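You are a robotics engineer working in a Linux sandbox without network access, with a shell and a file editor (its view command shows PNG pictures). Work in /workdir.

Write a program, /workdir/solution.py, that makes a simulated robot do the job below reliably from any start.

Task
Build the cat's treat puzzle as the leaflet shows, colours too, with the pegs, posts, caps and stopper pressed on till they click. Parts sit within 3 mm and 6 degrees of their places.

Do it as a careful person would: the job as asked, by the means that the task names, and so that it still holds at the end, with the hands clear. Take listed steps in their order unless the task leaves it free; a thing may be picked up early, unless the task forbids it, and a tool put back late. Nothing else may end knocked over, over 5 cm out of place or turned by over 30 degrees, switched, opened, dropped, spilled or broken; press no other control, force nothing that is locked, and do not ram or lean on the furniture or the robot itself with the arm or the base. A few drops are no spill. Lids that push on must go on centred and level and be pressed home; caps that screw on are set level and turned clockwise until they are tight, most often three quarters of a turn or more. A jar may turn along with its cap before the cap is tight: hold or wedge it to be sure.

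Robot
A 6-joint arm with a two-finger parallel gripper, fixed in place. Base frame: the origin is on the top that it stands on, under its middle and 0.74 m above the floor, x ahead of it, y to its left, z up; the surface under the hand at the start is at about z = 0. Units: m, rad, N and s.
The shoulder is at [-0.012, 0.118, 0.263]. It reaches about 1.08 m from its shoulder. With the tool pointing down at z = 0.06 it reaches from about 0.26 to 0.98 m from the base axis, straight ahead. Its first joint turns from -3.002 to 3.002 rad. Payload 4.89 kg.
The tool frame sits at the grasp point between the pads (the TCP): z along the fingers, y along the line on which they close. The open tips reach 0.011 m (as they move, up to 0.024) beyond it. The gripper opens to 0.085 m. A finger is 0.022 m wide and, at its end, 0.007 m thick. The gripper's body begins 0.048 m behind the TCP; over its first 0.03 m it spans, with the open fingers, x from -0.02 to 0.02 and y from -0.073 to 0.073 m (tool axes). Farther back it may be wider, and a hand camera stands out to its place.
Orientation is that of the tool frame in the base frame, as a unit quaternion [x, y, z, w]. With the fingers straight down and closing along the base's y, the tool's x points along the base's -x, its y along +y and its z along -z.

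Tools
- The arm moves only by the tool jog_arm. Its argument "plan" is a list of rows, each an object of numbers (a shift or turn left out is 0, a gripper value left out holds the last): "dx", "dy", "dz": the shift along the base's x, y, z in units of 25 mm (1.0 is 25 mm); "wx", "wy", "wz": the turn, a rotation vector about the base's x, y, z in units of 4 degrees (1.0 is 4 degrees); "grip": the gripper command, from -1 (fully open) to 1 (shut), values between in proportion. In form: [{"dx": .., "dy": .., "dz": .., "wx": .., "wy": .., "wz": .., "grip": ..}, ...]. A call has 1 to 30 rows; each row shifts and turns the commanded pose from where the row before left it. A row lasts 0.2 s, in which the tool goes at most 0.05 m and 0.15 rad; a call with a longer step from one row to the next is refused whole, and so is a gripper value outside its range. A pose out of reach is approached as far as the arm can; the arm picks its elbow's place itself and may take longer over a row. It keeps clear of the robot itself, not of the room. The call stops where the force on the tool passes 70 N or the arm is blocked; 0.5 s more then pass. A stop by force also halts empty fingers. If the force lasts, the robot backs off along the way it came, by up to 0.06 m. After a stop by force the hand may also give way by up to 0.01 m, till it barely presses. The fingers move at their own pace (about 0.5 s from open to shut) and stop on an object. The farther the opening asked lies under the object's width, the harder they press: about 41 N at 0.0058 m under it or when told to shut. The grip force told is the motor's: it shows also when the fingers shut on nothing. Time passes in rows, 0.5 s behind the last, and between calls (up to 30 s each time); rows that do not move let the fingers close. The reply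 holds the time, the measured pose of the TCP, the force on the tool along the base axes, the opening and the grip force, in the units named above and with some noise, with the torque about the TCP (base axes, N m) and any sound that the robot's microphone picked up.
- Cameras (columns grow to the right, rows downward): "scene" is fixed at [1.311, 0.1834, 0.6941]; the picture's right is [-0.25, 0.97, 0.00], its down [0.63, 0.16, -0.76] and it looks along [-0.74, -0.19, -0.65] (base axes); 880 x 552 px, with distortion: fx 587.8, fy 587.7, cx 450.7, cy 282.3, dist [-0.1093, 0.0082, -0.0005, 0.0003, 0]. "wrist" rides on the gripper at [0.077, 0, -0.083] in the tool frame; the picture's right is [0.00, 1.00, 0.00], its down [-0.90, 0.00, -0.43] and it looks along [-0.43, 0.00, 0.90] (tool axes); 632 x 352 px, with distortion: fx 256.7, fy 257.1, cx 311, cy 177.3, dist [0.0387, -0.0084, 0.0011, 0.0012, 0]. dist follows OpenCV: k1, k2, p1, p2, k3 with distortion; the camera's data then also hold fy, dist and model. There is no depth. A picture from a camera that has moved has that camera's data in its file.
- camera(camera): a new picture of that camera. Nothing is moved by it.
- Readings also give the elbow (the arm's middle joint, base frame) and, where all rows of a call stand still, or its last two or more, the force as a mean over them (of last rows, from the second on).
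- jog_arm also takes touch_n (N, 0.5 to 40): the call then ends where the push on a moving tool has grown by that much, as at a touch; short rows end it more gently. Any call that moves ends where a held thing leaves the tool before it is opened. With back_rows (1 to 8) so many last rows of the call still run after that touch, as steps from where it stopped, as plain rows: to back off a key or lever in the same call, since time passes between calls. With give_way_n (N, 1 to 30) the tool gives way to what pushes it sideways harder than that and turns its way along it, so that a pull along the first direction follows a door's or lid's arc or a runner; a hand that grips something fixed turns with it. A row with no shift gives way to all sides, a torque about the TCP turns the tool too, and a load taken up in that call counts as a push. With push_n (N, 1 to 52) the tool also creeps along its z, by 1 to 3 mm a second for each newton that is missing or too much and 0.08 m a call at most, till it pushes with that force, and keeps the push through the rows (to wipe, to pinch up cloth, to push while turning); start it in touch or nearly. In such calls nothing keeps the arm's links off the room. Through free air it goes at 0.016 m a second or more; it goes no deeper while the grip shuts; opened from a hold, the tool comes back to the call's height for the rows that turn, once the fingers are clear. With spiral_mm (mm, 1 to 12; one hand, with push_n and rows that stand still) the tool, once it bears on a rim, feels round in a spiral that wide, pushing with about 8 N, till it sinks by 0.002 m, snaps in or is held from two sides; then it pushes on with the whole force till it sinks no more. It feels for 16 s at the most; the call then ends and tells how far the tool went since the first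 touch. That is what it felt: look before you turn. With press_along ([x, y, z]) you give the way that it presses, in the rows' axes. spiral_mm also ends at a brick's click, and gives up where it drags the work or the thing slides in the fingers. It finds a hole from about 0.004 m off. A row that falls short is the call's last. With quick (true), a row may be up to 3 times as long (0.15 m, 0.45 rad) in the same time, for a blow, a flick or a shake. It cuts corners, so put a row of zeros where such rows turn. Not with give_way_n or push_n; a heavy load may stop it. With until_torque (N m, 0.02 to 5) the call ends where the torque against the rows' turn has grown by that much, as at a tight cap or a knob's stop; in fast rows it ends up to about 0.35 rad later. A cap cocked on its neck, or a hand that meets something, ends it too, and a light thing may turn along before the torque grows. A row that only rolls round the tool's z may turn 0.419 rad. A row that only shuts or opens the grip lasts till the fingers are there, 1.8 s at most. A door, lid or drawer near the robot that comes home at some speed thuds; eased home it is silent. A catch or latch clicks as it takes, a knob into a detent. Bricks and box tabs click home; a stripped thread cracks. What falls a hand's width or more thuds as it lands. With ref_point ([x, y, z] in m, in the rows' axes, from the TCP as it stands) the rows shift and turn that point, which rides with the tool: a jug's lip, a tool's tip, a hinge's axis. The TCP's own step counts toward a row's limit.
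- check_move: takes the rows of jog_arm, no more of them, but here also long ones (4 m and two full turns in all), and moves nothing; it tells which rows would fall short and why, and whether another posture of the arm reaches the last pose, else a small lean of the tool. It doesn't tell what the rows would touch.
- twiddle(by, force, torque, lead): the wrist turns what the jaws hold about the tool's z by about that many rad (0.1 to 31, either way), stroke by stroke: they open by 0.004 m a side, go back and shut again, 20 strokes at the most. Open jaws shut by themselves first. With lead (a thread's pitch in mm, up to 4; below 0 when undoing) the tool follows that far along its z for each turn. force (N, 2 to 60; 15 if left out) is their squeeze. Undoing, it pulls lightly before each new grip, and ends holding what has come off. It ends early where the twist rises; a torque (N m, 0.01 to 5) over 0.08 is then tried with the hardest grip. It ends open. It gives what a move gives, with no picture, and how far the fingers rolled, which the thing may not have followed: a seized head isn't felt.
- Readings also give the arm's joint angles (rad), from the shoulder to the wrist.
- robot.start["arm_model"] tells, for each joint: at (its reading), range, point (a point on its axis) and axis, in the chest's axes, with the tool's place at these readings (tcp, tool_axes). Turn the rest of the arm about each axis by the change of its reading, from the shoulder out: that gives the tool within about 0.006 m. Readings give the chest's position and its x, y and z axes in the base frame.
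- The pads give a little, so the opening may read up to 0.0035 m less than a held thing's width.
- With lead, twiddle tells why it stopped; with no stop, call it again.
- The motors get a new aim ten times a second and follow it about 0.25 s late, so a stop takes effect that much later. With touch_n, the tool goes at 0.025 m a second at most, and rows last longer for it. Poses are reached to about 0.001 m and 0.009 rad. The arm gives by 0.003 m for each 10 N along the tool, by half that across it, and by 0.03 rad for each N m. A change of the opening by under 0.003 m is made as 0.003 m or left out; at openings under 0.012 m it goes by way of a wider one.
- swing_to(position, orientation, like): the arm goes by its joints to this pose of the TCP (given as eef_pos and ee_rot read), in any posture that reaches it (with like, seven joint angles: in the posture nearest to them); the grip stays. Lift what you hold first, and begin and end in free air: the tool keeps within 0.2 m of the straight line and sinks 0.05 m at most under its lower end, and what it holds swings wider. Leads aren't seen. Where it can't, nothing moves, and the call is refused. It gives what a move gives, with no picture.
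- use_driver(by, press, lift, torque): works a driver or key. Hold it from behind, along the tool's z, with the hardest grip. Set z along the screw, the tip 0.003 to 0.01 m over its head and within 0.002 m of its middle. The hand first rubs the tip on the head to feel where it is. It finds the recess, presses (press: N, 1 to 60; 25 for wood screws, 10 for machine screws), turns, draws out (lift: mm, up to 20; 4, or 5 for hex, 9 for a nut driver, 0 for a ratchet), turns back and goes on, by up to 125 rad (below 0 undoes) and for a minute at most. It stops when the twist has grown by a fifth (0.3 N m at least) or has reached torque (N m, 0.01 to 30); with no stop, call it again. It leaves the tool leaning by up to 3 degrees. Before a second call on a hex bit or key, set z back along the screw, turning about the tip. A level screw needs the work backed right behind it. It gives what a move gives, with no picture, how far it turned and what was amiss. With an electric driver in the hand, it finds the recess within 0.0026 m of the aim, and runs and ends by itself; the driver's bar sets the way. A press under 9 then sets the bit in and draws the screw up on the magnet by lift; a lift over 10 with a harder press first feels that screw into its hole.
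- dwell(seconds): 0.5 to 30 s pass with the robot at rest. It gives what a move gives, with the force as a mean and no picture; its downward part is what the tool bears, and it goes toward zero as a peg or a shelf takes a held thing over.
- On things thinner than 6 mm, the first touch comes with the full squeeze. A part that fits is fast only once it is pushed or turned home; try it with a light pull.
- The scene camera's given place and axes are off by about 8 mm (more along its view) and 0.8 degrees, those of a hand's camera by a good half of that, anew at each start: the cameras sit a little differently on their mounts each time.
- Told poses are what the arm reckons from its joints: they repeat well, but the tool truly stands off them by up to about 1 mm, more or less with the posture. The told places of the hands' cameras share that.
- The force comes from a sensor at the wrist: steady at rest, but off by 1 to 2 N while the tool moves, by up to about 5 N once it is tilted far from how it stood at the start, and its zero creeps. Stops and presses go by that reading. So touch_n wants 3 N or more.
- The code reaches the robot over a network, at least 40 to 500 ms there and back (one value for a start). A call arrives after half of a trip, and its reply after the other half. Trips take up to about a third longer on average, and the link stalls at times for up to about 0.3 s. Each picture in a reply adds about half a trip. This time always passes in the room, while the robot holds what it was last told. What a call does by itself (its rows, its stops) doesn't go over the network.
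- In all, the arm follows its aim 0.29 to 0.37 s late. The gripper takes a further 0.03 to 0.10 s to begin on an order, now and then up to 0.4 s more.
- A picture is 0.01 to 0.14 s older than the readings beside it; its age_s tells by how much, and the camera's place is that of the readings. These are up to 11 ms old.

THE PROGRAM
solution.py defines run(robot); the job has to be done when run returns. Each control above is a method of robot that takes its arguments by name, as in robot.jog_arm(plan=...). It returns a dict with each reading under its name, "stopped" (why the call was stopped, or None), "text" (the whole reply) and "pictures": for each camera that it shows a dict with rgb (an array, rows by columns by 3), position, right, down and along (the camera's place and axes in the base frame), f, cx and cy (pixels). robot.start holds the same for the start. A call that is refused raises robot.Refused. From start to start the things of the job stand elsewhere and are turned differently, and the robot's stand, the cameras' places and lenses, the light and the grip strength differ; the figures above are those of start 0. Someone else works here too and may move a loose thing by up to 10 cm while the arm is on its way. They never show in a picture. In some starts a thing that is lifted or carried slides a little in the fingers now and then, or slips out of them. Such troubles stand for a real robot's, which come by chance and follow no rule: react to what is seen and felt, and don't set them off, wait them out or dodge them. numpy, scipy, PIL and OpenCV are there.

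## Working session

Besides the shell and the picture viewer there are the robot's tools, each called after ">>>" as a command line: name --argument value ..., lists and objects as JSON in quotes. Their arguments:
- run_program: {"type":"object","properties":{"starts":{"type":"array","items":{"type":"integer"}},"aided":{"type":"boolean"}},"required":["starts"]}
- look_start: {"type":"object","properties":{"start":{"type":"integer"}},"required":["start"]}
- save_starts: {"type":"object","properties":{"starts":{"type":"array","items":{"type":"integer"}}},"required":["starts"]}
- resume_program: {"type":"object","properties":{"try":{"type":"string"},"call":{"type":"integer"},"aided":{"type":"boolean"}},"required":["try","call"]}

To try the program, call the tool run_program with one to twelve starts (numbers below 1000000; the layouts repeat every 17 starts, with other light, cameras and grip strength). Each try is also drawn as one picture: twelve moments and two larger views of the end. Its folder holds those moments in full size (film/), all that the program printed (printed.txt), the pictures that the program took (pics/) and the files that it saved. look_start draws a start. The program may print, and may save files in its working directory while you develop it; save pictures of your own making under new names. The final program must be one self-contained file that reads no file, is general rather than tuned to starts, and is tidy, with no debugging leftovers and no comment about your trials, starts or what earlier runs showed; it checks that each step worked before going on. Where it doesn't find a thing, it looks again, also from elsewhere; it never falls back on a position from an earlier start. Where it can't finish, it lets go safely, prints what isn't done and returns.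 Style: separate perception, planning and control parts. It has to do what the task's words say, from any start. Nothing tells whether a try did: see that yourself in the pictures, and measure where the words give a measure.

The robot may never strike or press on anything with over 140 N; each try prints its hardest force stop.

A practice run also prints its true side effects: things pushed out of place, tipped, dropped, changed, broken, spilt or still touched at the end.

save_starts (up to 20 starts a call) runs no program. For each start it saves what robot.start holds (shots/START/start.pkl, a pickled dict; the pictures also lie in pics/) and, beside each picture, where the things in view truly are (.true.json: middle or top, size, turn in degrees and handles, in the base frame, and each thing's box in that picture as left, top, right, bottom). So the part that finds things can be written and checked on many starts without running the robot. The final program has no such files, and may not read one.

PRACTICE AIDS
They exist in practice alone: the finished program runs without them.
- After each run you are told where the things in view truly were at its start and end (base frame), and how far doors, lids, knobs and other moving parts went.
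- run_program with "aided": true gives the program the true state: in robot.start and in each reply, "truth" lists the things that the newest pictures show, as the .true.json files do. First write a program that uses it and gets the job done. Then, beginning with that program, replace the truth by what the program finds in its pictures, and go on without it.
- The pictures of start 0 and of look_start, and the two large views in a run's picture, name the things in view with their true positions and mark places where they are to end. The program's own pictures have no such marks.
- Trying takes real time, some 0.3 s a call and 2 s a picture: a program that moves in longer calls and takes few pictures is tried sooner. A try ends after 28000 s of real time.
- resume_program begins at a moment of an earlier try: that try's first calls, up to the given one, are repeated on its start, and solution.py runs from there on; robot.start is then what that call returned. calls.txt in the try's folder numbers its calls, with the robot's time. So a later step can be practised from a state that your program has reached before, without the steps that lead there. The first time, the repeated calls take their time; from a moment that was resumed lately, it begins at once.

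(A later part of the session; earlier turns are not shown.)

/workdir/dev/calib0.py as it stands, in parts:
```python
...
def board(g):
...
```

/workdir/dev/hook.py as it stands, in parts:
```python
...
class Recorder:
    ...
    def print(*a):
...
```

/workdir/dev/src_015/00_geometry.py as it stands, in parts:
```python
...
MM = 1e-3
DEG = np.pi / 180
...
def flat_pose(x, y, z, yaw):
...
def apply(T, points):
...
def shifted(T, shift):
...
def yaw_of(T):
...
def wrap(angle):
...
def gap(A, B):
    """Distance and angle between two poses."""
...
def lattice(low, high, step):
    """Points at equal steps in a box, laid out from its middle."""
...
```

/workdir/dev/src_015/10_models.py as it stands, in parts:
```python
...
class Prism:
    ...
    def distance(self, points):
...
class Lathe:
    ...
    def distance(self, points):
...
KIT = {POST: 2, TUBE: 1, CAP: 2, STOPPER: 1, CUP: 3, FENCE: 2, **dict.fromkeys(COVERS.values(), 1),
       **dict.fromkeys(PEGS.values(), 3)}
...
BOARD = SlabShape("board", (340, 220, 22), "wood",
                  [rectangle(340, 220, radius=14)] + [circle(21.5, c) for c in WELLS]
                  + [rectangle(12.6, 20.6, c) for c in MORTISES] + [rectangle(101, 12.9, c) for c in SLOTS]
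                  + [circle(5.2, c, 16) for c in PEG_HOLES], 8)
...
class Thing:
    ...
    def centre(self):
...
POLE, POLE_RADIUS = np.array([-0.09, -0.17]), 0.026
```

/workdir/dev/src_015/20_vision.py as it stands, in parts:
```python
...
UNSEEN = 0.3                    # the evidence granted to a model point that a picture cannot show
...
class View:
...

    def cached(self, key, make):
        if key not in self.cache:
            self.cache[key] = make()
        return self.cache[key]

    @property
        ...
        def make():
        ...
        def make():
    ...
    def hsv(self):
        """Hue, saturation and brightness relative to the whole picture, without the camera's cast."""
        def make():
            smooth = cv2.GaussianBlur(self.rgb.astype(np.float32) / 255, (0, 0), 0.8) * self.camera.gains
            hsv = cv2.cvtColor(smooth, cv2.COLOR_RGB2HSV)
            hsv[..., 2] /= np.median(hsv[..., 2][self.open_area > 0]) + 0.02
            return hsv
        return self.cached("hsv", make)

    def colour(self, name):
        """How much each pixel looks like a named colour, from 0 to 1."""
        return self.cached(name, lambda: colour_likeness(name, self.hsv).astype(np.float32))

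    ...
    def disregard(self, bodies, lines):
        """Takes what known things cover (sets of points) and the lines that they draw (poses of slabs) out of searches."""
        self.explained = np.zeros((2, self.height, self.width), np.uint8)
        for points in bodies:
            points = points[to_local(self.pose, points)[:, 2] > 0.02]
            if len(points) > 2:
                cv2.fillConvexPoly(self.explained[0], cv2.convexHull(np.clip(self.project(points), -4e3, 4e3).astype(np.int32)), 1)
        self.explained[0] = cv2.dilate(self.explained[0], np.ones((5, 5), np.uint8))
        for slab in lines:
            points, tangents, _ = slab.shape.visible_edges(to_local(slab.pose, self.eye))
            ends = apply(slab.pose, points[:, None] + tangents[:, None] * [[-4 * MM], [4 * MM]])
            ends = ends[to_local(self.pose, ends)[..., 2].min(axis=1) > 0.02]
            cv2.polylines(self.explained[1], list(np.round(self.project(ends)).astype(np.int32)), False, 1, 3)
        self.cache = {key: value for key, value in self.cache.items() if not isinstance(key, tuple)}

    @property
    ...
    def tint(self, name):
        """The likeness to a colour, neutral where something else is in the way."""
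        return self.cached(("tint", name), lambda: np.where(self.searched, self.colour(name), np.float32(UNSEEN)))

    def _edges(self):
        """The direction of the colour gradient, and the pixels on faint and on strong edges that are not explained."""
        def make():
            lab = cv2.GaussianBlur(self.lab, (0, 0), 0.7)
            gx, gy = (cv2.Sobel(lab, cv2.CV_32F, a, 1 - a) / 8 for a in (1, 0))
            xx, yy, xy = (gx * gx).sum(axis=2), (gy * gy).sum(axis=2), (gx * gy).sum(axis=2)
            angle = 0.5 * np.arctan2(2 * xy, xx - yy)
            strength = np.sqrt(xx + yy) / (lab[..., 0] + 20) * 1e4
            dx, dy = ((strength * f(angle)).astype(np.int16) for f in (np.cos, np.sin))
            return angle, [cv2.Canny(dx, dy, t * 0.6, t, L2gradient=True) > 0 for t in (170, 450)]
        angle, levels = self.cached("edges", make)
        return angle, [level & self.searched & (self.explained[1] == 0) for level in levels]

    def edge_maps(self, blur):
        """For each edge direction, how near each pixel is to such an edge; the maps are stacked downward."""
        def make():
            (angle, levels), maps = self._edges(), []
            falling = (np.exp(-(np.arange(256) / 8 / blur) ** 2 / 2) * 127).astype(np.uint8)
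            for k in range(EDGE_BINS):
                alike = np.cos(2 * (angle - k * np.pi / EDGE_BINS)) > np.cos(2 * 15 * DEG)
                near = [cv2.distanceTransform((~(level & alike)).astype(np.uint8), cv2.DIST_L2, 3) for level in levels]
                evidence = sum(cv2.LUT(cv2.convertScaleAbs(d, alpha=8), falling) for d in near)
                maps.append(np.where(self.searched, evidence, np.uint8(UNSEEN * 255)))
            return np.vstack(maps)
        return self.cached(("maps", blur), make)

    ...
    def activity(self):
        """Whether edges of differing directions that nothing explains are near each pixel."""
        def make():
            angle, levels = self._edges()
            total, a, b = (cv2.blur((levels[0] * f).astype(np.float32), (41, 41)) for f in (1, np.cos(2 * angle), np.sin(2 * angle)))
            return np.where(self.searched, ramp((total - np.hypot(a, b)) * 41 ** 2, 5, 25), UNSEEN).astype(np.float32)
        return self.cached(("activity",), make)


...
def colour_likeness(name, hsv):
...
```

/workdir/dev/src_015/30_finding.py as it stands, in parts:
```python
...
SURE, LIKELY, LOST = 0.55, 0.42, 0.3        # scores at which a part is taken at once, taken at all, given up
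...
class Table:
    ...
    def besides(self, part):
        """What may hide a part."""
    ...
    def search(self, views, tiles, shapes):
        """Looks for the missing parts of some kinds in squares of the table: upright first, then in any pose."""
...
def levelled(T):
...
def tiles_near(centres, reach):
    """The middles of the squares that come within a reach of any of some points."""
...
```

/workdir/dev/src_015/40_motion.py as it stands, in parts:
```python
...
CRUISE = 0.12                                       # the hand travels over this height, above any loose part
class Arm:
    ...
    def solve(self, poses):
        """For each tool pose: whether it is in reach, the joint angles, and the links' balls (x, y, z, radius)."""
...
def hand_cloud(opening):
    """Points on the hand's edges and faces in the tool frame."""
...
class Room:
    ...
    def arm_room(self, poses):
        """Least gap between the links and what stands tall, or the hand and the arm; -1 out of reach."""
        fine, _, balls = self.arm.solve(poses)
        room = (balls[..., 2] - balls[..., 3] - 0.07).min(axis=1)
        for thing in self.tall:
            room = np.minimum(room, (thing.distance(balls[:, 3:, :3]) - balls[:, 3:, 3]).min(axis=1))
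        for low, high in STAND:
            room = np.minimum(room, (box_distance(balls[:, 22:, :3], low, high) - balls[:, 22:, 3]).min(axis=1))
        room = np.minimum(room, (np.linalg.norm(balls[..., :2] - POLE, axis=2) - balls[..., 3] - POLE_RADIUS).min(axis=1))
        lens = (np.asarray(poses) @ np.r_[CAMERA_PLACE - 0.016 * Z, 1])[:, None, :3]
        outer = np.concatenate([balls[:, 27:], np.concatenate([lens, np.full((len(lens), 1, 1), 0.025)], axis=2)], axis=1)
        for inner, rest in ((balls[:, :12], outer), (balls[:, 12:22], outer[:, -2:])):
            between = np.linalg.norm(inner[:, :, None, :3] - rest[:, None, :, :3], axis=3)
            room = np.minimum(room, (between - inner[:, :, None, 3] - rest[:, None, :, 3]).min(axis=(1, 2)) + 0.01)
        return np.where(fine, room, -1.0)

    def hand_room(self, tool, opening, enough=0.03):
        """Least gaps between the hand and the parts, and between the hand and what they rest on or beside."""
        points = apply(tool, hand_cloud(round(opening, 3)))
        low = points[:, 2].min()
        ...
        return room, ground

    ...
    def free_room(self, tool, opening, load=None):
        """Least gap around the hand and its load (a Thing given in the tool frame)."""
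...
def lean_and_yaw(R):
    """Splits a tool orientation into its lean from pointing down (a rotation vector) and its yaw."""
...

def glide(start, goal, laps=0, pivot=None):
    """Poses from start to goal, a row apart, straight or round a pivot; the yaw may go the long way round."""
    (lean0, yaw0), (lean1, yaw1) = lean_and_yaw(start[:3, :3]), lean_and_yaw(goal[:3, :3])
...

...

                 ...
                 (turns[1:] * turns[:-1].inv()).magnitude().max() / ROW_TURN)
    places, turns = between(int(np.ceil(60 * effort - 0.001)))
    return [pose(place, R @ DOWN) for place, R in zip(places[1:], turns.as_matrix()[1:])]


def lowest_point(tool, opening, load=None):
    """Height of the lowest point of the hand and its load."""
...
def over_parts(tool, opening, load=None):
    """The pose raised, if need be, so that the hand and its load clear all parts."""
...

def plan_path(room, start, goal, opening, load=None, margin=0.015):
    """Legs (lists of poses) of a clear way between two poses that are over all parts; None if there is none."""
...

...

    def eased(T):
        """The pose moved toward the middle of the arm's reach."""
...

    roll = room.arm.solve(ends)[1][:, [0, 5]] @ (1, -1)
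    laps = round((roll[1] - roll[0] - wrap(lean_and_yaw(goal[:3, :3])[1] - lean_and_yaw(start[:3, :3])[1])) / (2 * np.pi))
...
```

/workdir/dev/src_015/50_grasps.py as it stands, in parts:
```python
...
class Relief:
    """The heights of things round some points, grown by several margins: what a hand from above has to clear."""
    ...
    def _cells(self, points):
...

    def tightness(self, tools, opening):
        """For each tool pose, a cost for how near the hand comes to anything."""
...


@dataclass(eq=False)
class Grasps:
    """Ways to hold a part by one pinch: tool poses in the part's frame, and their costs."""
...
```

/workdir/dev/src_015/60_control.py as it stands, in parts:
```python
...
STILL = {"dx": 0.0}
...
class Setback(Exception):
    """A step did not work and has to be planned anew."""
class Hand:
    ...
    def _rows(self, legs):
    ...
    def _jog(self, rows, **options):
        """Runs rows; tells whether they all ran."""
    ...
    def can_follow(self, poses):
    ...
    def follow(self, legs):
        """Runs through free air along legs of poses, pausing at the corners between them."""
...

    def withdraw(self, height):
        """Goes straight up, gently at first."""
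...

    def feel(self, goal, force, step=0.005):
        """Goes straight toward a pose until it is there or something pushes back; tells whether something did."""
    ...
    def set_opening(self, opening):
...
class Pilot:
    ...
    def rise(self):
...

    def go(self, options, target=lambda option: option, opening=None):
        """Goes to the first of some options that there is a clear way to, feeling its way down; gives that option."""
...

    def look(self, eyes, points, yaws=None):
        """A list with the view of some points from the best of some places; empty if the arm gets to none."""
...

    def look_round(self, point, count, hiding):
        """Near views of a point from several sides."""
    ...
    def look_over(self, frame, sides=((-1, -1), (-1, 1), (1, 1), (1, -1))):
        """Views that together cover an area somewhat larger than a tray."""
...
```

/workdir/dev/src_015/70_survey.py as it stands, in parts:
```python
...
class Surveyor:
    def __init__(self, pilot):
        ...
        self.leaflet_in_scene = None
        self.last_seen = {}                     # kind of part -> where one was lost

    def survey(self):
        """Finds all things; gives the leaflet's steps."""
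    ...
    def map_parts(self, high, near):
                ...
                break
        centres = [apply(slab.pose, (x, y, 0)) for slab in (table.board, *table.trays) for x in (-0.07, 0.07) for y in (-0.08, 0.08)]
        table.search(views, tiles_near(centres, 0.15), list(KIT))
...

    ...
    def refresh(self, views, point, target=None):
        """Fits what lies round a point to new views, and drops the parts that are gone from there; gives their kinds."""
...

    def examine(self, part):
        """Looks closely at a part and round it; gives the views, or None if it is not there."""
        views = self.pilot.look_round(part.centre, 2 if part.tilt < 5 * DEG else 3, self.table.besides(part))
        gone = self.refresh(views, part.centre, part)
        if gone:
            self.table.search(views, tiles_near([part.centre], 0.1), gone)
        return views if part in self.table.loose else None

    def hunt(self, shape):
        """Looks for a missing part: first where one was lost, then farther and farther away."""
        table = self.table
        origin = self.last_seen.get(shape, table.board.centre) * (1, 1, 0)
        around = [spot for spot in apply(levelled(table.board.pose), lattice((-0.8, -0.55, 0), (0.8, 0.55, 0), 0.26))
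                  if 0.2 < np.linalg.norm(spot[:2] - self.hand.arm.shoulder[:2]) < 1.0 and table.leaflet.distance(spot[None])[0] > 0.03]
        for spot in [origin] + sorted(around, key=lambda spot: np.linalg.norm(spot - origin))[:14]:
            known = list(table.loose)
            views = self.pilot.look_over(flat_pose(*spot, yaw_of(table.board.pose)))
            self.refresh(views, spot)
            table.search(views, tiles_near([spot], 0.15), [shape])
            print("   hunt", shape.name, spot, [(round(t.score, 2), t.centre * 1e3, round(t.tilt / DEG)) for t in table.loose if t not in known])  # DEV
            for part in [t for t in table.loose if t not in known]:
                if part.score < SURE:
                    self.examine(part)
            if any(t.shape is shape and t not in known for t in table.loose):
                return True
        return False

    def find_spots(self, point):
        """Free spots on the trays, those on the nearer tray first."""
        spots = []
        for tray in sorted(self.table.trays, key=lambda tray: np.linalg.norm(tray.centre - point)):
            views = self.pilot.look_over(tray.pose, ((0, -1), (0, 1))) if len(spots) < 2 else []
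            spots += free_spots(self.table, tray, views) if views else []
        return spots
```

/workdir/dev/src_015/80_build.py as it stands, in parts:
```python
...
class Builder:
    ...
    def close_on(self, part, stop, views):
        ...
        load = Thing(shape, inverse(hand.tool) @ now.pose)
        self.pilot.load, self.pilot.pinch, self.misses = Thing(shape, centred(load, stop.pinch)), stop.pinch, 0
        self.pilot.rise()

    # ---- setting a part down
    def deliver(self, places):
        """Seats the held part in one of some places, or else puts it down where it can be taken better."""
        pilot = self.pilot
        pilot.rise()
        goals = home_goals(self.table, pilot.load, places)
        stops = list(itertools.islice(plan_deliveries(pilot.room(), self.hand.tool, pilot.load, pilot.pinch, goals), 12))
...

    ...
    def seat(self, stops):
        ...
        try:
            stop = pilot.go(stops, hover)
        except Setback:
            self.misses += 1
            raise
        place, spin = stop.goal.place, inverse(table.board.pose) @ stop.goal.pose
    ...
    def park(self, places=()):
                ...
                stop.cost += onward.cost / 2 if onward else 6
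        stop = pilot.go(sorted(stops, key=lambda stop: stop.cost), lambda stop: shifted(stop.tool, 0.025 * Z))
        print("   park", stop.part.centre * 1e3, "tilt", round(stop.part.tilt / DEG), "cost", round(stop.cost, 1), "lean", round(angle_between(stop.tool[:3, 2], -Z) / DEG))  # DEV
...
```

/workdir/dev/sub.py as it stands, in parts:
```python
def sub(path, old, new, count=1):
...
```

```bash
cd /workdir; awk -F'[][]' '$2>=470' runs/015_start4/trace.txt | grep -vE "track |aim error|refit" | cut -c1-125 | tr -s ' ' | head -90
```

```text
[473] verify 0.74 134 [ 0.36 -0.15 -0.06] 0.7
[482] take short peg tilt 90 [ 430.32 -463.95 8.91]
[489] pick w 40 open 56 cost 5.5 lean 0 to None
[490] hover 0.71 0.62 69 [-0.48 0.05 -0.1 ] 1.9
[493] grip 39.9 [ 0.44 -0.17 0.08] [ 0.66 -0.21 0.23]
[496] park [ 280.37 -263.69 26.65] tilt 90 cost 7.6 lean 2
[498] load 0.59 [ 0.19 -0.13 1.12] | swung 0.6 [ 0.61 -0.11 0.56] 16.0 70
[500] down [-0.22 0.07 -1.39] [ 1. 0.2 -0.1]
[511] take short peg tilt 90 [ 276.61 -268.41 26.81]
[515] pick w 18 open 34 cost 7.0 lean 50 to (-138, -76, 10)
[517] hover 0.76 0.74 65 [-0.83 -0.8 -0.09] 3.7
[521] grip 17.1 [0.12 0.25 0.45] [ 0.5 -0.28 -0.29]
[524] seat (-138, -76, 10) cost 1.0 lean 40
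[527] load 0.46 [ 0.2 -0.04 0.23] | swung 0.47 [ 0.2 -0.04 0.24] 0.9 64
[530] touch 4.2 [-1.2 2.3 0.8] False
[531] push 15 -0.3 [-2.91 3.96 9.62] True
[543] take short peg tilt 90 [ 494.16 -392.83 8.96]
[550] pick w 40 open 56 cost 5.8 lean 0 to None
[551] hover 0.81 0.7 58 [-0.38 0.26 -1.76] 9.0
[554] grip 39.9 [ 0.13 -0.2 0.24] [ 0.44 -0.23 0.88]
[557] park [ 280.5 -264.23 26.76] tilt 90 cost 7.2 lean 9
[559] load 0.68 [0.07 0.15 0.24] | swung 0.68 [0.07 0.15 0.25] 0.0 68
[561] down [-0.57 0.03 -1.71] [-0.1 0.3 -0.6]
[572] take short peg tilt 90 [ 284.94 -266.99 26.46]
[576] pick w 18 open 34 cost 7.1 lean 50 to (-46, -76, 10)
[577] hover 0.77 0.69 66 [-0.01 0.51 -0. ] 2.0
[580] grip 17.1 [0.32 0.06 0.09] [ 0.4 -0.94 0.47]
[583] seat (-46, -76, 10) cost 1.0 lean 40
[584] load 0.7 [ 0.53 -0.1 0.59] | swung 0.7 [ 0.54 -0.1 0.59] -0.4 64
[587] touch 4.1 [0.8 0.6 0.5] False
[588] push 15 3.5 [-1.69 2.43 12.71] False
[589] push 27 -0.9 [-1.36 4.96 21.92] True
[600] take tall peg tilt 0 [ 470.55 -283.38 35.79]
[604] pick w 18 open 34 cost 0.1 lean 0 to (-138, -22, 10)
[605] hover 0.79 0.65 71 [-0.08 0.03 -0.07] 9.3
[608] grip 16.3 [0.65 0.18 0.52] [0.13 0.55 0.09]
[611] seat (-138, -22, 10) cost 0.0 lean 0
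[612] load 0.65 [0.31 0.14 1.54] | swung 0.57 [0.07 0.12 0.36] 2.9 72
[615] touch 2.9 [-1. 0.3 0.3] False
[616] push 16 1.9 [-3.31 2.02 13.72] False
[617] push 27 -2.1 [-5.28 3.04 23.97] True
[628] take tall peg tilt 0 [ 428.06 -325.22 35.92]
[632] pick w 18 open 34 cost 0.1 lean 0 to (-92, -76, 10)
[633] hover 0.77 0.69 70 [-0.25 -0.64 -0.13] 30.1
[636] grip 16.7 [-0.32 0.46 0.02] [0.49 0.26 0.16]
[639] seat (-92, -76, 10) cost 0.1 lean 0
[640] load 0.66 [ 0.18 -0.25 0.99] | swung 0.67 [ 0.2 -0.25 1.01] -0.8 74
[643] touch 3.6 [-0.4 -0.3 1. ] False
[644] push 15 -1.1 [-3.37 1.47 12.26] True
[656] take short peg tilt 0 [ 385.55 -368.01 25.56]
[660] pick w 18 open 34 cost 1.2 lean 0 to (-92, -22, 10)
[662] hover 0.72 0.7 54 [ 0.3 -0.16 -0.05] 2.2
[665] grip 17.1 [-0.22 -0.26 1.45] [-0.62 0.18 -0.28]
[668] seat (-92, -22, 10) cost 0.2 lean 0
[669] load 0.55 [0.17 0.1 1.05] | swung 0.56 [0.16 0.1 0.83] -1.3 55
[671] touch 3.5 [0.4 0.9 0. ] False
[672] push 15 -1.1 [-2.5 2.31 11.58] True
[683] take tall peg tilt 0 [ 423.84 -406.17 35.77]
[687] pick w 18 open 34 cost 0.1 lean 0 to (-46, -22, 10)
[688] hover 0.83 0.7 71 [-0.01 -0.25 -0.1 ] 8.7
[691] grip 16.7 [ 0.29 0.26 -0.35] [-0.63 -0.49 -0.09]
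[694] seat (-46, -22, 10) cost 0.1 lean 0
[696] load 0.66 [0.24 0.05 1.22] | swung 0.65 [0.24 0.06 1.1 ] -0.4 73
[698] touch 2.8 [ 0. -0.9 0.7] False
[699] push 16 -1.6 [-3.03 -1.12 12.3 ] True
[713] verify 0.7 257 [-0.35 1.04 -0.14] 0.2
[713] verify 0.79 363 [-0.12 0.12 -0.09] 0.2
[713] verify 0.78 172 [ 0.21 0.61 -0.17] 0.2
[713] verify 0.89 526 [-0.01 -0.4 -0.46] 0.2
[713] verify 0.88 499 [ 0.17 0.1 -0.37] 0.1
[714] the puzzle is built
```

```bash
cd /workdir; grep -nE "setback|slipped|hunt|moved|REFUSED|no view|says no|again" runs/015_start7/trace.txt | cut -c1-120 | tr -s ' ' | head -24; awk -F'[][]' '$2>=490 && $2<=760' runs/015_start7/trace.txt | grep -vE "track |aim error|refit" | cut -c1-125 | tr -s ' ' | head -70
```

```text
59:[154] SPIRAL [0.59 0.18 0.46] [-1.2 1.12 7.24] False it sank and bears again, or is h
73:[186] SPIRAL [-0.82 4.54 2.06] [-0.15 1.85 6.29] False it sank and bears again, or is h
97:[236] setback: the cup has moved
101:[243] setback: the cup is not where it was
108:[259] setback: something is in the way down
109:[259] the cup has slipped out
111:[270] hunt cup [ 0.29 -0.41 0. ] [(0.72, array([ 288.24, -406.43, 25.89]), 2)]
149:[354] SPIRAL [ 0.61 0.12 -0.48] [0.03 2.64 7.04] False it sank and bears again, or is h
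233:[570] setback: the tall peg is not where it was
307:[776] setback: a move was stopped (stopped in row 4: the held thing left the tool; the commanded pose is now the mea
308:[776] the short peg has slipped out
311:[786] hunt short peg [ 0.28 -0.57 0. ] []
313:[796] hunt short peg [ 0.16 -0.47 0. ] []
315:[804] hunt short peg [ 0.42 -0.46 0. ] []
316:[812] hunt short peg [ 0.17 -0.73 0. ] []
317:[821] hunt short peg [ 0.43 -0.72 0. ] []
318:[833] hunt short peg [ 0.15 -0.21 0. ] []
319:[843] hunt short peg [ 0.41 -0.2 0. ] []
320:[852] no view: there is no clear way for the arm
321:[852] hunt short peg [-0.1 -0.48 0. ] []
322:[862] hunt short peg [-0.09 -0.74 0. ] []
324:[872] hunt short peg [ 0.68 -0.46 0. ] []
325:[883] hunt short peg [ 0.69 -0.72 0. ] []
326:[892] hunt short peg [ 0.17 -0.99 0. ] []
[497] take fence tilt 0 [ 748.23 -569.09 26.17]
[502] pick w 12 open 28 cost 1.9 lean 5 to (78, -26, 10)
[505] hover 0.88 0.81 124 [-0.61 0.07 -0.06] 0.1
[509] grip 12.0 [0.55 0.4 0.02] [ 0.57 0.03 -0.68]
[512] seat (78, -26, 10) cost 1.2 lean 5
[515] load 0.44 [ 0.65 -0.57 2.88] | swung 0.42 [-0.01 -0.5 0.02] -0.3 90
[518] seat (78, -26, 10) cost 1.2 lean 5
[519] load 0.63 [-0.53 0.01 -2.15] | swung 0.67 [-0.25 0.01 -0.68] 1.5 90
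[523] touch -1.0 [-0.3 -0.1 1.2] False
[524] push 16 -1.2 [-0.31 2.64 15.5 ] False
[529] verify 0.8 124 [ 0.13 0.14 -0. ] 0.4
[538] take tall peg tilt 93 [ 240.78 -624.4 8.81]
[545] pick w 60 open 66 cost 9.5 lean 3 to None
[547] hover 0.63 0.74 85 [-0.07 -0.01 -0.09] 10.7
[551] grip 60.1 [-0.26 -0.06 -0.07] [0.42 0.12 0.2 ]
[554] park [ 111.97 -405.8 27.09] tilt 90 cost 7.7 lean 11
[557] load 0.56 [-0.04 -0.09 -0.65] | swung 0.56 [ 0.14 -0.1 -0.76] -36.8 82
[559] down [1.02 0.69 1.02] [0.1 0.4 1. ]
[570] setback: the tall peg is not where it was
[579] take tall peg tilt 93 [ 113.66 -392.26 27.01]
[584] pick w 18 open 34 cost 7.4 lean 38 to (-92, -76, 10)
[585] hover 0.64 0.48 76 [0.17 0.45 0.12] 1.3
[589] grip 17.2 [-0.53 0.42 -0.32] [-0.53 -0.22 -0.45]
[592] seat (-92, -76, 10) cost 1.2 lean 55
[594] load 0.61 [0.07 0.12 0.01] | swung 0.61 [ 0.1 0.11 -0. ] -0.1 69
[597] touch 4.9 [0.4 0.6 1.2] False
[598] push 16 0.2 [-0.23 2.57 14.41] True
[610] take short peg tilt 90 [ 195.81 -631.48 9.45]
[620] pick w 40 open 50 cost 9.4 lean 0 to None
[621] hover 0.77 0.71 69 [-0.09 -0.04 -0.32] 1.2
[624] grip 40.0 [-0.32 0.08 0.17] [-0.26 -0.11 -0.21]
[627] park [ 162.16 -385.21 27.07] tilt 90 cost 8.0 lean 1
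[631] load 0.54 [ 0.12 -0.17 0.41] | swung 0.54 [ 0.16 -0.17 0.31] 40.0 70
[633] down [-0.3 -0.09 -0.06] [-0.3 -0.6 1. ]
[645] take short peg tilt 90 [ 160.62 -387.26 27.49]
[649] pick w 18 open 34 cost 6.9 lean 40 to (-138, -76, 10)
[650] hover 0.71 0.64 69 [ 0.21 -0.43 0.03] 7.3
[653] grip 16.4 [-0.49 -0.06 0.02] [-0.21 0.34 0.08]
[656] seat (-92, -22, 10) cost 1.3 lean 50
[658] load 0.62 [ 0.4 -0.09 0.31] | swung 0.62 [ 0.37 -0.09 0.29] -1.2 56
[661] touch 3.3 [ 0.2 -0.2 -2.6] False
[662] push 16 0.5 [ 0.16 5.87 19.55] True
[676] take short peg tilt 90 [ 103.57 -638.01 9.26]
[684] pick w 40 open 56 cost 6.0 lean 0 to None
[686] hover 0.77 0.65 69 [ 0.12 0.14 -0.22] 2.1
[690] grip 40.0 [-0.15 -0.24 0.71] [-0.08 0.26 -0.42]
[693] park [ 151.83 -395.65 27.19] tilt 90 cost 8.0 lean 2
[696] load 0.5 [ 0.13 -0.17 0.72] | swung 0.5 [ 0.82 -0.13 -0.1 ] 36.0 70
[698] down [-0.19 -0.66 -1.01] [-0.1 0.1 0.4]
[709] take short peg tilt 90 [ 156.83 -396.26 27.2 ]
[713] pick w 18 open 34 cost 7.5 lean 45 to (-138, -76, 10)
[714] hover 0.74 0.74 65 [-0.06 0.03 0.06] 1.2
[717] grip 16.4 [ 0.14 0.08 -0.26] [0.49 0.74 0.19]
[720] seat (-138, -76, 10) cost 1.1 lean 45
[723] load 0.57 [ 0.95 -0.12 0.89] | swung 0.59 [ 0.94 -0.12 0.89] -1.3 56
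[725] touch 4.5 [ 0.6 -0.4 1.4] False
[726] push 16 0.2 [ 0.77 2.07 17.53] True
[737] take tall peg tilt 0 [ 181.27 -533.65 35.98]
[741] pick w 18 open 34 cost 0.1 lean 0 to (-138, -22, 10)
[742] hover 0.8 0.76 71 [ 0.42 0.25 -0.03] 5.0
[745] grip 16.9 [0.33 0.11 0.28] [ 0.02 -0.5 0.5 ]
[748] seat (-138, -22, 10) cost 0.0 lean 0
[749] load 0.62 [ 0.03 -0.18 0.14] | swung 0.63 [ 0.03 -0.18 0.13] 0.1 74
[752] touch 4.7 [ 0.8 -0.9 0.8] False
[753] push 17 3.7 [ 0.36 2.75 15.13] False
[754] push 29 -0.4 [ 0.77 4.97 25.36] True
```

```bash
cd /workdir; awk -F'[][]' '($2>=225 && $2<=290) || ($2>=756 && $2<=790)' runs/015_start7/trace.txt | cut -c1-125 | tr -s ' ' | head -60; grep -n "^77[0-9]\|^25[5-9]" runs/015_start7/calls.txt | cut -c1-200; export OMP_NUM_THREADS=1; python dev/pics.py runs/015_start7 4 0.62 228-266 762-786
```

```text
[231] track board 0.76 502 [-0.72 -0.57 -0.02] 0.03
[231] track tray 0.82 96 [-0.41 -0.19 -0.46] 0.03
[231] refit cup 0.77 327 [-0.52 -0.83 -0.27] tilt 0.0
[231] take cup tilt 0 [ 205.8 -455.25 35.08]
[235] pick w 42 open 58 cost 1.4 lean 0 to (-128, 62, 10)
[236] hover 0.47 0.15 169 [-0.01 -0.02 -0.06] 1.3
[236] setback: the cup has moved
[243] track board 0.65 497 [-0.14 0.66 0.11] 0.1
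[243] track tray 0.83 116 [-0.29 0.02 0.04] -0.01
[243] refit cup 0.16 325 [ 0.18 -1.06 -0.07] tilt 0.0
[243] setback: the cup is not where it was
[248] track tray 0.82 167 [0.12 0.3 0.18] -0.03
[248] refit cup 0.74 327 [0.2 0.36 0.34] tilt 0.0
[248] take cup tilt 0 [ 121.66 -460.25 35.3 ]
[252] pick w 42 open 58 cost 1.6 lean 0 to (-128, 62, 10)
[253] hover 0.73 0.69 168 [-0.07 -0.36 0.04] 15.2
[256] grip 40.8 [ 0.56 -0.6 0.27] [0.08 0.33 0.21]
[259] setback: something is in the way down
[259] the cup has slipped out
[270] track board 0.76 1191 [ 0.75 -0.47 -0.15] -0.12
[270] hunt cup [ 0.29 -0.41 0. ] [(0.72, array([ 288.24, -406.43, 25.89]), 2)]
[275] track tray 0.78 193 [-0.1 -0.25 -0.1 ] -0.01
[275] refit cup 0.61 324 [-0.2 -0.54 -0.27] tilt 0.0
[275] take cup tilt 0 [ 48.46 -460.83 35. ]
[280] pick w 42 open 58 cost 2.5 lean 0 to (-62, 62, 10)
[282] hover 0.68 0.72 170 [0.12 0.01 0.09] 0.4
[285] grip 40.8 [-0.3 0.56 -0.27] [-0.11 0.17 0.1 ]
[289] seat (-62, 62, 10) cost 0.5 lean 0
[290] load 0.63 [-0.1 -0.36 -0.59] | swung 0.65 [-0.1 -0.3 -0.58] -1.2 163
[290] track board 0.71 152 [-0.76 0.76 0.21] -0.01
[766] track tray 0.81 106 [ 0.49 0.25 -0.05] -0.04
[766] refit short peg 0.79 97 [0.4 0.62 0. ] tilt 0.0
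[766] take short peg tilt 0 [ 181.7 -587.26 25.98]
[770] pick w 18 open 34 cost 1.0 lean 0 to (-46, -76, 10)
[771] hover 0.84 0.74 57 [-0.13 -0.09 -0.01] 9.6
[774] grip 17.9 [ 0.52 -0.4 -0.38] [0.03 0.25 0.3 ]
[776] setback: a move was stopped (stopped in row 4: the held thing left the tool; the commanded pose is now the measured one
[776] the short peg has slipped out
[786] track board 0.65 614 [ 0.4 -0.11 -0.32] -0.01
[786] track tray 0.79 292 [-0.06 -0.15 0.09] -0.01
[786] hunt short peg [ 0.28 -0.57 0. ] []
255:255 531.5 s jog_arm
256:256 533.3 s jog_arm
257:257 535.7 s jog_arm
258:258 537.6 s jog_arm
259:259 541.2 s jog_arm
770:770 1443.6 s jog_arm
771:771 1443.9 s camera
772:772 1446.5 s jog_arm
773:773 1448.0 s jog_arm
774:774 1449.3 s jog_arm
775:775 1451.8 s jog_arm
776:776 1453.3 s jog_arm
777:777 1453.7 s camera
778:778 1455.3 s jog_arm
779:779 1456.8 s jog_arm
17
```

View /workdir/dev/z.png

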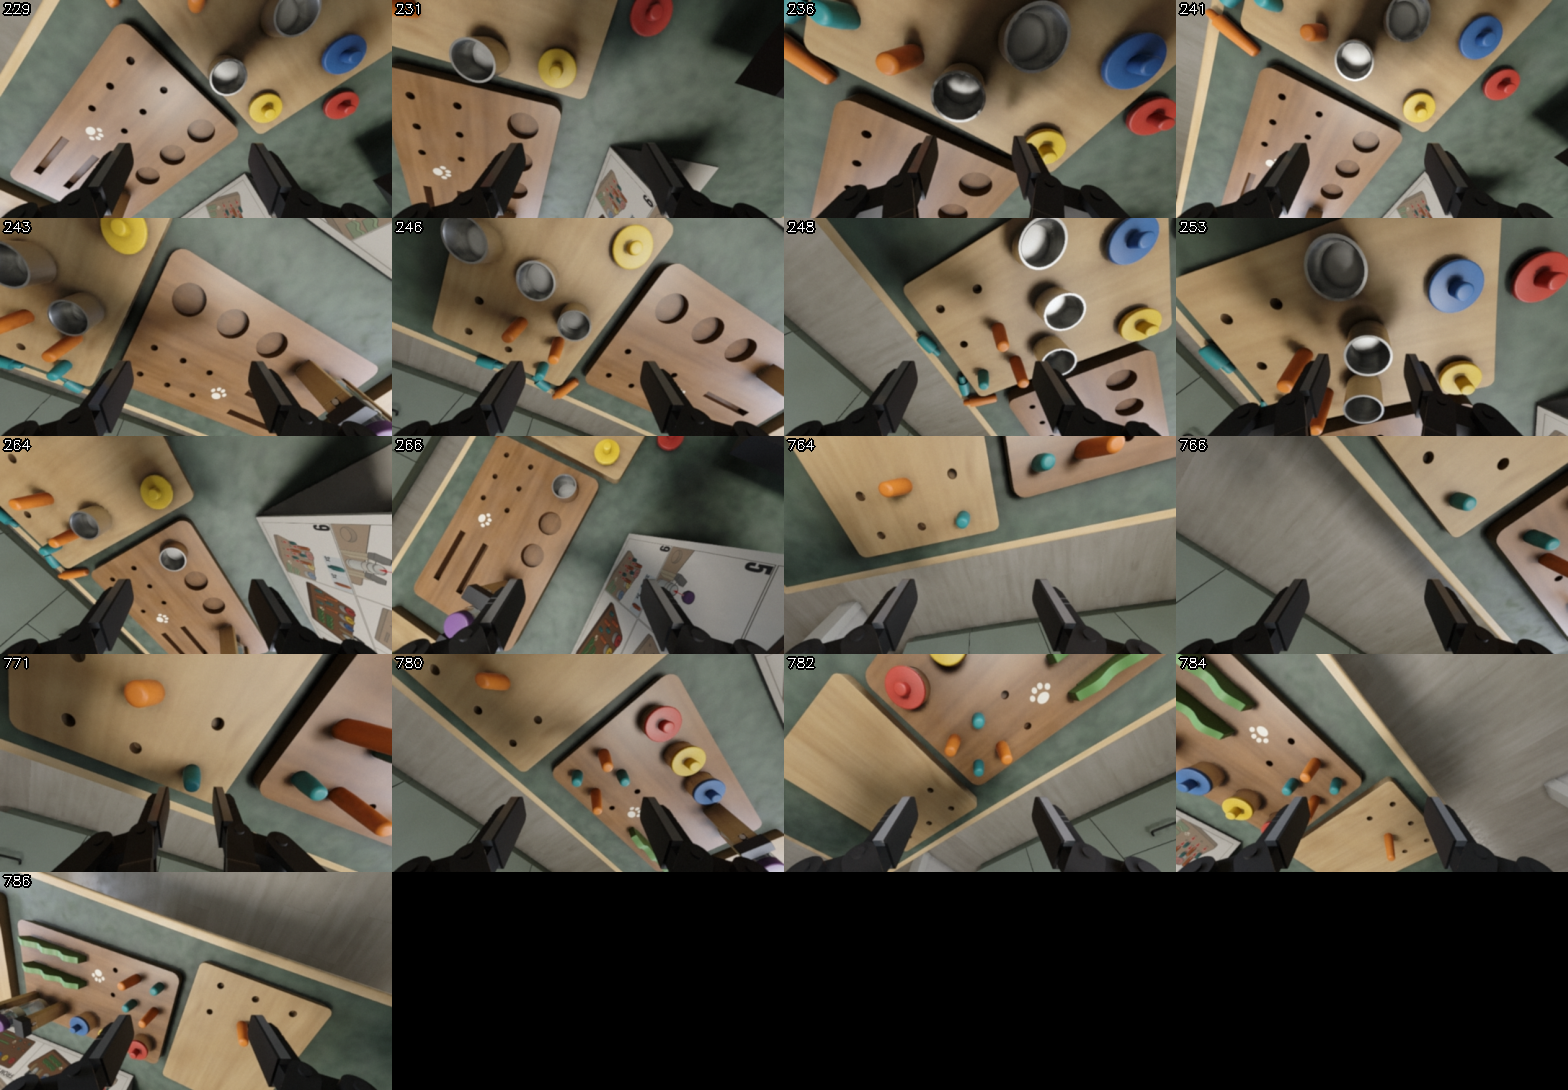

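```bash
cd /workdir; python - <<'EOF'
exec(open('dev/sub.py').read())
V='20_vision.py'
sub(V,'''    def cached(self, key, make):
        if key not in self.cache:
            self.cache[key] = make()
        return self.cache[key]
''','''    def cached(self, key, make, variant=None):
        """What make gives; of several variants only the latest is kept, to save memory."""
        if key not in self.cache or self.cache[key][0] != variant:
            self.cache[key] = variant, make()
        return self.cache[key][1]
''')
sub(V,'''            return hsv
        return self.cached("hsv", make)
''','''            return hsv.astype(np.float16)
        return self.cached("hsv", make).astype(np.float32)
''')
sub(V,'''self.cached(name, lambda: colour_likeness(name, self.hsv).astype(np.float32))''','''self.cached("colour", lambda: colour_likeness(name, self.hsv).astype(np.float32), name)''')
sub(V,'''        self.cache = {key: value for key, value in self.cache.items() if not isinstance(key, tuple)}
''','''        for key in ("tint", "maps", "activity"):
            self.cache.pop(key, None)
''')
sub(V,'''self.cached(("tint", name), lambda: np.where(self.searched, self.colour(name), np.float32(UNSEEN)))''','''self.cached("tint", lambda: np.where(self.searched, self.colour(name), np.float32(UNSEEN)), name)''')
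sub(V,'''            return angle, [cv2.Canny(''','''            return angle.astype(np.float16), [cv2.Canny(''')
sub(V,'''        return angle, [level & self.searched''','''        return angle.astype(np.float32), [level & self.searched''')
sub(V,'''self.cached(("maps", blur), make)''','''self.cached("maps", make, blur)''')
sub(V,'''self.cached(("activity",), make)''','''self.cached("activity", make)''')

S='70_survey.py'
sub(S,'''        centres = [apply(slab.pose, (x, y, 0)) for slab''','''        high.clear()
        centres = [apply(slab.pose, (x, y, 0)) for slab''')
sub(S,'''        self.last_seen = {}                     # kind of part -> where one was lost
''','''        self.last_seen = {}                     # kind of part -> where one was lost
        self.vain_hunts = []                    # the kinds of part that were looked for everywhere, once for each time
''')
between(S,"    def examine(","    def find_spots(",'''    def examine(self, part):
        """Looks closely at a part and round it; gives the views, or None if it is not there."""
        table = self.table
        views = self.pilot.look_round(part.centre, 2 if part.tilt < 5 * DEG else 3, table.besides(part))
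        gone = self.refresh(views, part.centre, part)
        known = list(table.loose)
        if gone:
            table.search(views, tiles_near([part.centre], 0.1), gone)
        for found in [t for t in table.loose if t not in known and t.shape is part.shape]:
            if part not in table.loose and found.score > SURE and np.linalg.norm(found.centre - part.centre) < 0.03:
                part.pose, part.score = found.pose, found.score
                table.loose[table.loose.index(found)] = part
        return views if part in table.loose else None

    def hunt(self, shape):
        """Looks for a missing part: first where one was lost, then farther and farther away."""
        table = self.table
        if self.vain_hunts.count(shape) > 1:
            return False
        origin = self.last_seen.get(shape, table.board.centre) * (1, 1, 0)
        around = [spot for spot in apply(levelled(table.board.pose), lattice((-0.55, -0.3, 0), (0.55, 0.3, 0), 0.26))
                  if 0.2 < np.linalg.norm(spot[:2] - self.hand.arm.shoulder[:2]) < 1.0 and table.leaflet.distance(spot[None])[0] > 0.03]
        for spot in [origin] + sorted(around, key=lambda spot: np.linalg.norm(spot - origin)):
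            known = list(table.loose)
            views = self.pilot.look_over(flat_pose(*spot, yaw_of(table.board.pose) + len(self.vain_hunts) * np.pi / 4))
            self.refresh(views, spot)
            table.search(views, tiles_near([spot], 0.15), [shape])
            print("   hunt", shape.name, spot, [(round(t.score, 2), t.centre * 1e3, round(t.tilt / DEG)) for t in table.loose if t not in known])  # DEV
            for part in [t for t in table.loose if t not in known]:
                if part.score < SURE:
                    self.examine(part)
            if any(t.shape is shape and t not in known for t in table.loose):
                return True
        self.vain_hunts.append(shape)
        return False

''')

P='40_motion.py'
sub(P,"def glide(start, goal, laps=0, pivot=None):\n    \"\"\"Poses from start to goal, a row apart, straight or round a pivot; the yaw may go the long way round.\"\"\"",
"def glide(start, goal, laps=0, pivot=None, pace=1.0):\n    \"\"\"Poses from start to goal, a row apart, straight or round a pivot; the yaw may go the long way round.\"\"\"")
sub(P,"int(np.ceil(60 * effort - 0.001))","int(np.ceil(60 * effort / pace - 0.001))")
sub(P,'''        room = np.minimum(room, (np.linalg.norm(balls[..., :2] - POLE''','''        for thing in [t for t in self.parts if t.centre[2] + t.shape.radius > 0.08]:
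            between = np.linalg.norm(balls[:, 22:, :3] - thing.centre, axis=2) - balls[:, 22:, 3]
            room = np.minimum(room, between.min(axis=1) - thing.shape.radius + 0.01)
        room = np.minimum(room, (np.linalg.norm(balls[..., :2] - POLE''')
sub(P,'''    def hand_room(self''','''    def arm_passes(self, poses, ends):
        """Whether the arm can follow some poses on the way between two, near which it may have less room."""
        away = np.array([[gap(T, end) for end in ends] for T in poses]) @ (0.4, 0.03)
        need = np.minimum(0.012, (self.arm_room(ends) - 0.003 + away / 8).min(axis=1))
        return np.abs(np.diff(self.arm.solve(poses)[1], axis=0)).max(initial=0) < 0.6 and (self.arm_room(poses) >= need)[1:].all()

    def hand_room(self''')
between(P,"def plan_path(","    def eased(",'''def laps_between(arm, start, goal):
    """The whole turns to add to the short change of yaw between two poses, so that the wrist stays in its range."""
    roll = arm.solve([start, goal])[1][:, [0, 5]] @ (1, -1)
    return round((roll[1] - roll[0] - wrap(lean_and_yaw(goal[:3, :3])[1] - lean_and_yaw(start[:3, :3])[1])) / (2 * np.pi))


def plan_path(room, start, goal, opening, load=None, margin=0.015):
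    """Legs (lists of poses) of a clear way between two poses that are over all parts; None if there is none."""
    ends = np.array([start, goal])
    hand_ends = np.array([room.free_room(T, opening, load) for T in ends])
    if room.arm_room(ends)[1] < 0 or hand_ends[1] < 0:
        return None

    def is_clear(leg, first):
        away = np.array([[gap(T, end) for end in ends] for T in [first] + leg]) @ (0.4, 0.03)
        needs = np.minimum(margin, (hand_ends - 0.002 + away / 8).min(axis=1))
        return room.arm_passes(np.array([first] + leg), ends) and all(
            lowest_point(T, opening, load) > CRUISE - 0.005 and room.free_room(T, opening, load) >= need
            for T, need in zip(leg, needs[1:]))

''')
between(P,"    roll = room.arm.solve(ends)[1][:, [0, 5]]","    lows = ","    laps = laps_between(room.arm, start, goal)\n")

G='50_grasps.py'
sub(G,'''    def tightness(self''','''    def depth(self, points):
        """How far points lie under the heights with their widest margins."""
        return self.grown[-1, self._cells(points)] - points[..., 2]

    def tightness(self''')
sub(G,'''@dataclass(eq=False)
class Grasps:''','''def plan_carry(room, start, goal, opening, load):
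    """Poses of a way on which a held part keeps close over what it passes, so that it could not fall far; None if the
    arm has no such way."""
    ends = np.array([start, goal])
    relief, hand, skin = Relief(room.things, ends[:, :3, 3]), hand_cloud(round(opening, 3)), apply(load.pose, load.shape.skin)
    line = np.array([start] + glide(start, goal, laps_between(room.arm, start, goal), pace=0.2))
    steps, span = np.arange(len(line)), (goal - start)[:3, 3] * (1, 1, 0)
    ways = []
    for bow in (0, 0.12, -0.12, 0.25, -0.25):
        way = line.copy()
        way[:, :3, 3] += np.outer(np.sin(np.linspace(0, np.pi, len(line))), bow * np.cross(Z, span))
        fingers, part = (cloud @ way[:, :3, :3].transpose(0, 2, 1) + way[:, None, :3, 3] for cloud in (hand, skin))
        foot = part[..., 2].min(axis=1)
        need = way[:, 2, 3] + np.max([relief.depth(fingers).max(axis=1) + 4 * MM, relief.depth(part).max(axis=1) + 8 * MM,
                                      BOARD.high[2] + 14 * MM - foot], axis=0)
        heights = (need - 0.01 * np.maximum(np.abs(steps[:, None] - steps) - 1, 0)).max(axis=1)
        cost = (foot + heights - way[:, 2, 3]).mean() + 0.03 * abs(bow)
        way[:, 2, 3] = heights
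        ways.append((cost, [*glide(start, way[0], pace=0.2), *way[1:], *glide(way[-1], goal, pace=0.2)]))
    for _, way in sorted(ways, key=lambda way: way[0]):
        if room.arm_room(ends)[1] >= 0 and room.arm_passes(np.array([start] + way), ends):
            return way
    return None


@dataclass(eq=False)
class Grasps:''')

C='60_control.py'
sub(C,'''    def withdraw(self''','''    def creep(self, way):
        """Follows poses slowly, ready to stop at a touch."""
        if not self._jog(self._rows([way]) + [STILL], touch_n=10):
            raise Setback(f"a move was stopped ({self.reply['stopped']})")

    def withdraw(self''')
between(C,"    def go(self","    def look(self",'''    def is_feasible(self, room, way):
        """Has the robot check a way that comes near to the arm's limits."""
        return room.arm_room(way).min() > 0.04 or self.hand.can_follow(way)

    def carry(self, options, target):
        """Takes the held part to the first of some options that there is a way to, low if no part is astray."""
        hand, room = self.hand, self.room()
        for option in options[:4] if sum(map(self.table.missing, KIT)) <= 1 else ():
            way = plan_carry(room, hand.tool, target(option), hand.opening, self.load)
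            if way and self.is_feasible(room, way):
                print("      carry", len(way), "rows, foot", np.round([1e3 * lowest_point(T, hand.opening, self.load) for T in way[::max(len(way) // 8, 1)]]))  # DEV
                hand.creep(way)
                return option
        return self.go(options, target)

    def go(self, options, target=lambda option: option, opening=None):
        """Goes to the first of some options that there is a clear way to, feeling its way down; gives that option."""
        hand, room = self.hand, self.room()
        self.rise()
        for option in itertools.islice(options, 15):
            goal = target(option)
            if opening:
                hand.set_opening(opening(option))
                self.rise()
            above = over_parts(goal, hand.opening, self.load)
            legs = plan_path(room, hand.tool, above, hand.opening, self.load)
            if legs is not None and self.is_feasible(room, [T for leg in legs for T in leg] + [goal]):
                hand.follow(legs)
                if above[2, 3] > goal[2, 3] + MM and hand.feel(goal, 8):
                    raise Setback(f"the way down was stopped ({hand.reply['stopped']})")
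                return option
        raise Setback("there is no clear way for the arm")

''')
B='80_build.py'
sub(B,'''stop.pinch, 0
        self.pilot.rise()
''','''stop.pinch, 0
''')
sub(B,'''        pilot = self.pilot
        pilot.rise()
        goals = home_goals''','''        pilot = self.pilot
        goals = home_goals''')
sub(B,"            stop = pilot.go(stops, hover)\n        except Setback:\n            self.misses += 1\n","            stop = pilot.carry(stops, hover) if self.misses < 2 else pilot.go(stops, hover)\n        except Setback:\n            self.misses += 1\n")
sub(B,"stop = pilot.go(sorted(stops, key=lambda stop: stop.cost), lambda stop: shifted(stop.tool, 0.025 * Z))","stop = pilot.carry(sorted(stops, key=lambda stop: stop.cost), lambda stop: shifted(stop.tool, 0.025 * Z))")
EOF
export OMP_NUM_THREADS=1; python dev/t_mem.py runs/015_start4 60; grep -n "def check_load" -A8 src/80_build.py | head -3
```

```text
import (117, 155) 2.18160601
log (130, 165)
4    board (188, 231) 6
33    tray (253, 252) 14
42    tray (297, 296) 17
end 60 jog_arm (298, 298) 35.746177331
59:    def check_load(self):
60-        """Notes it if the held part has left the fingers."""
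61-        load = self.pilot.load
```

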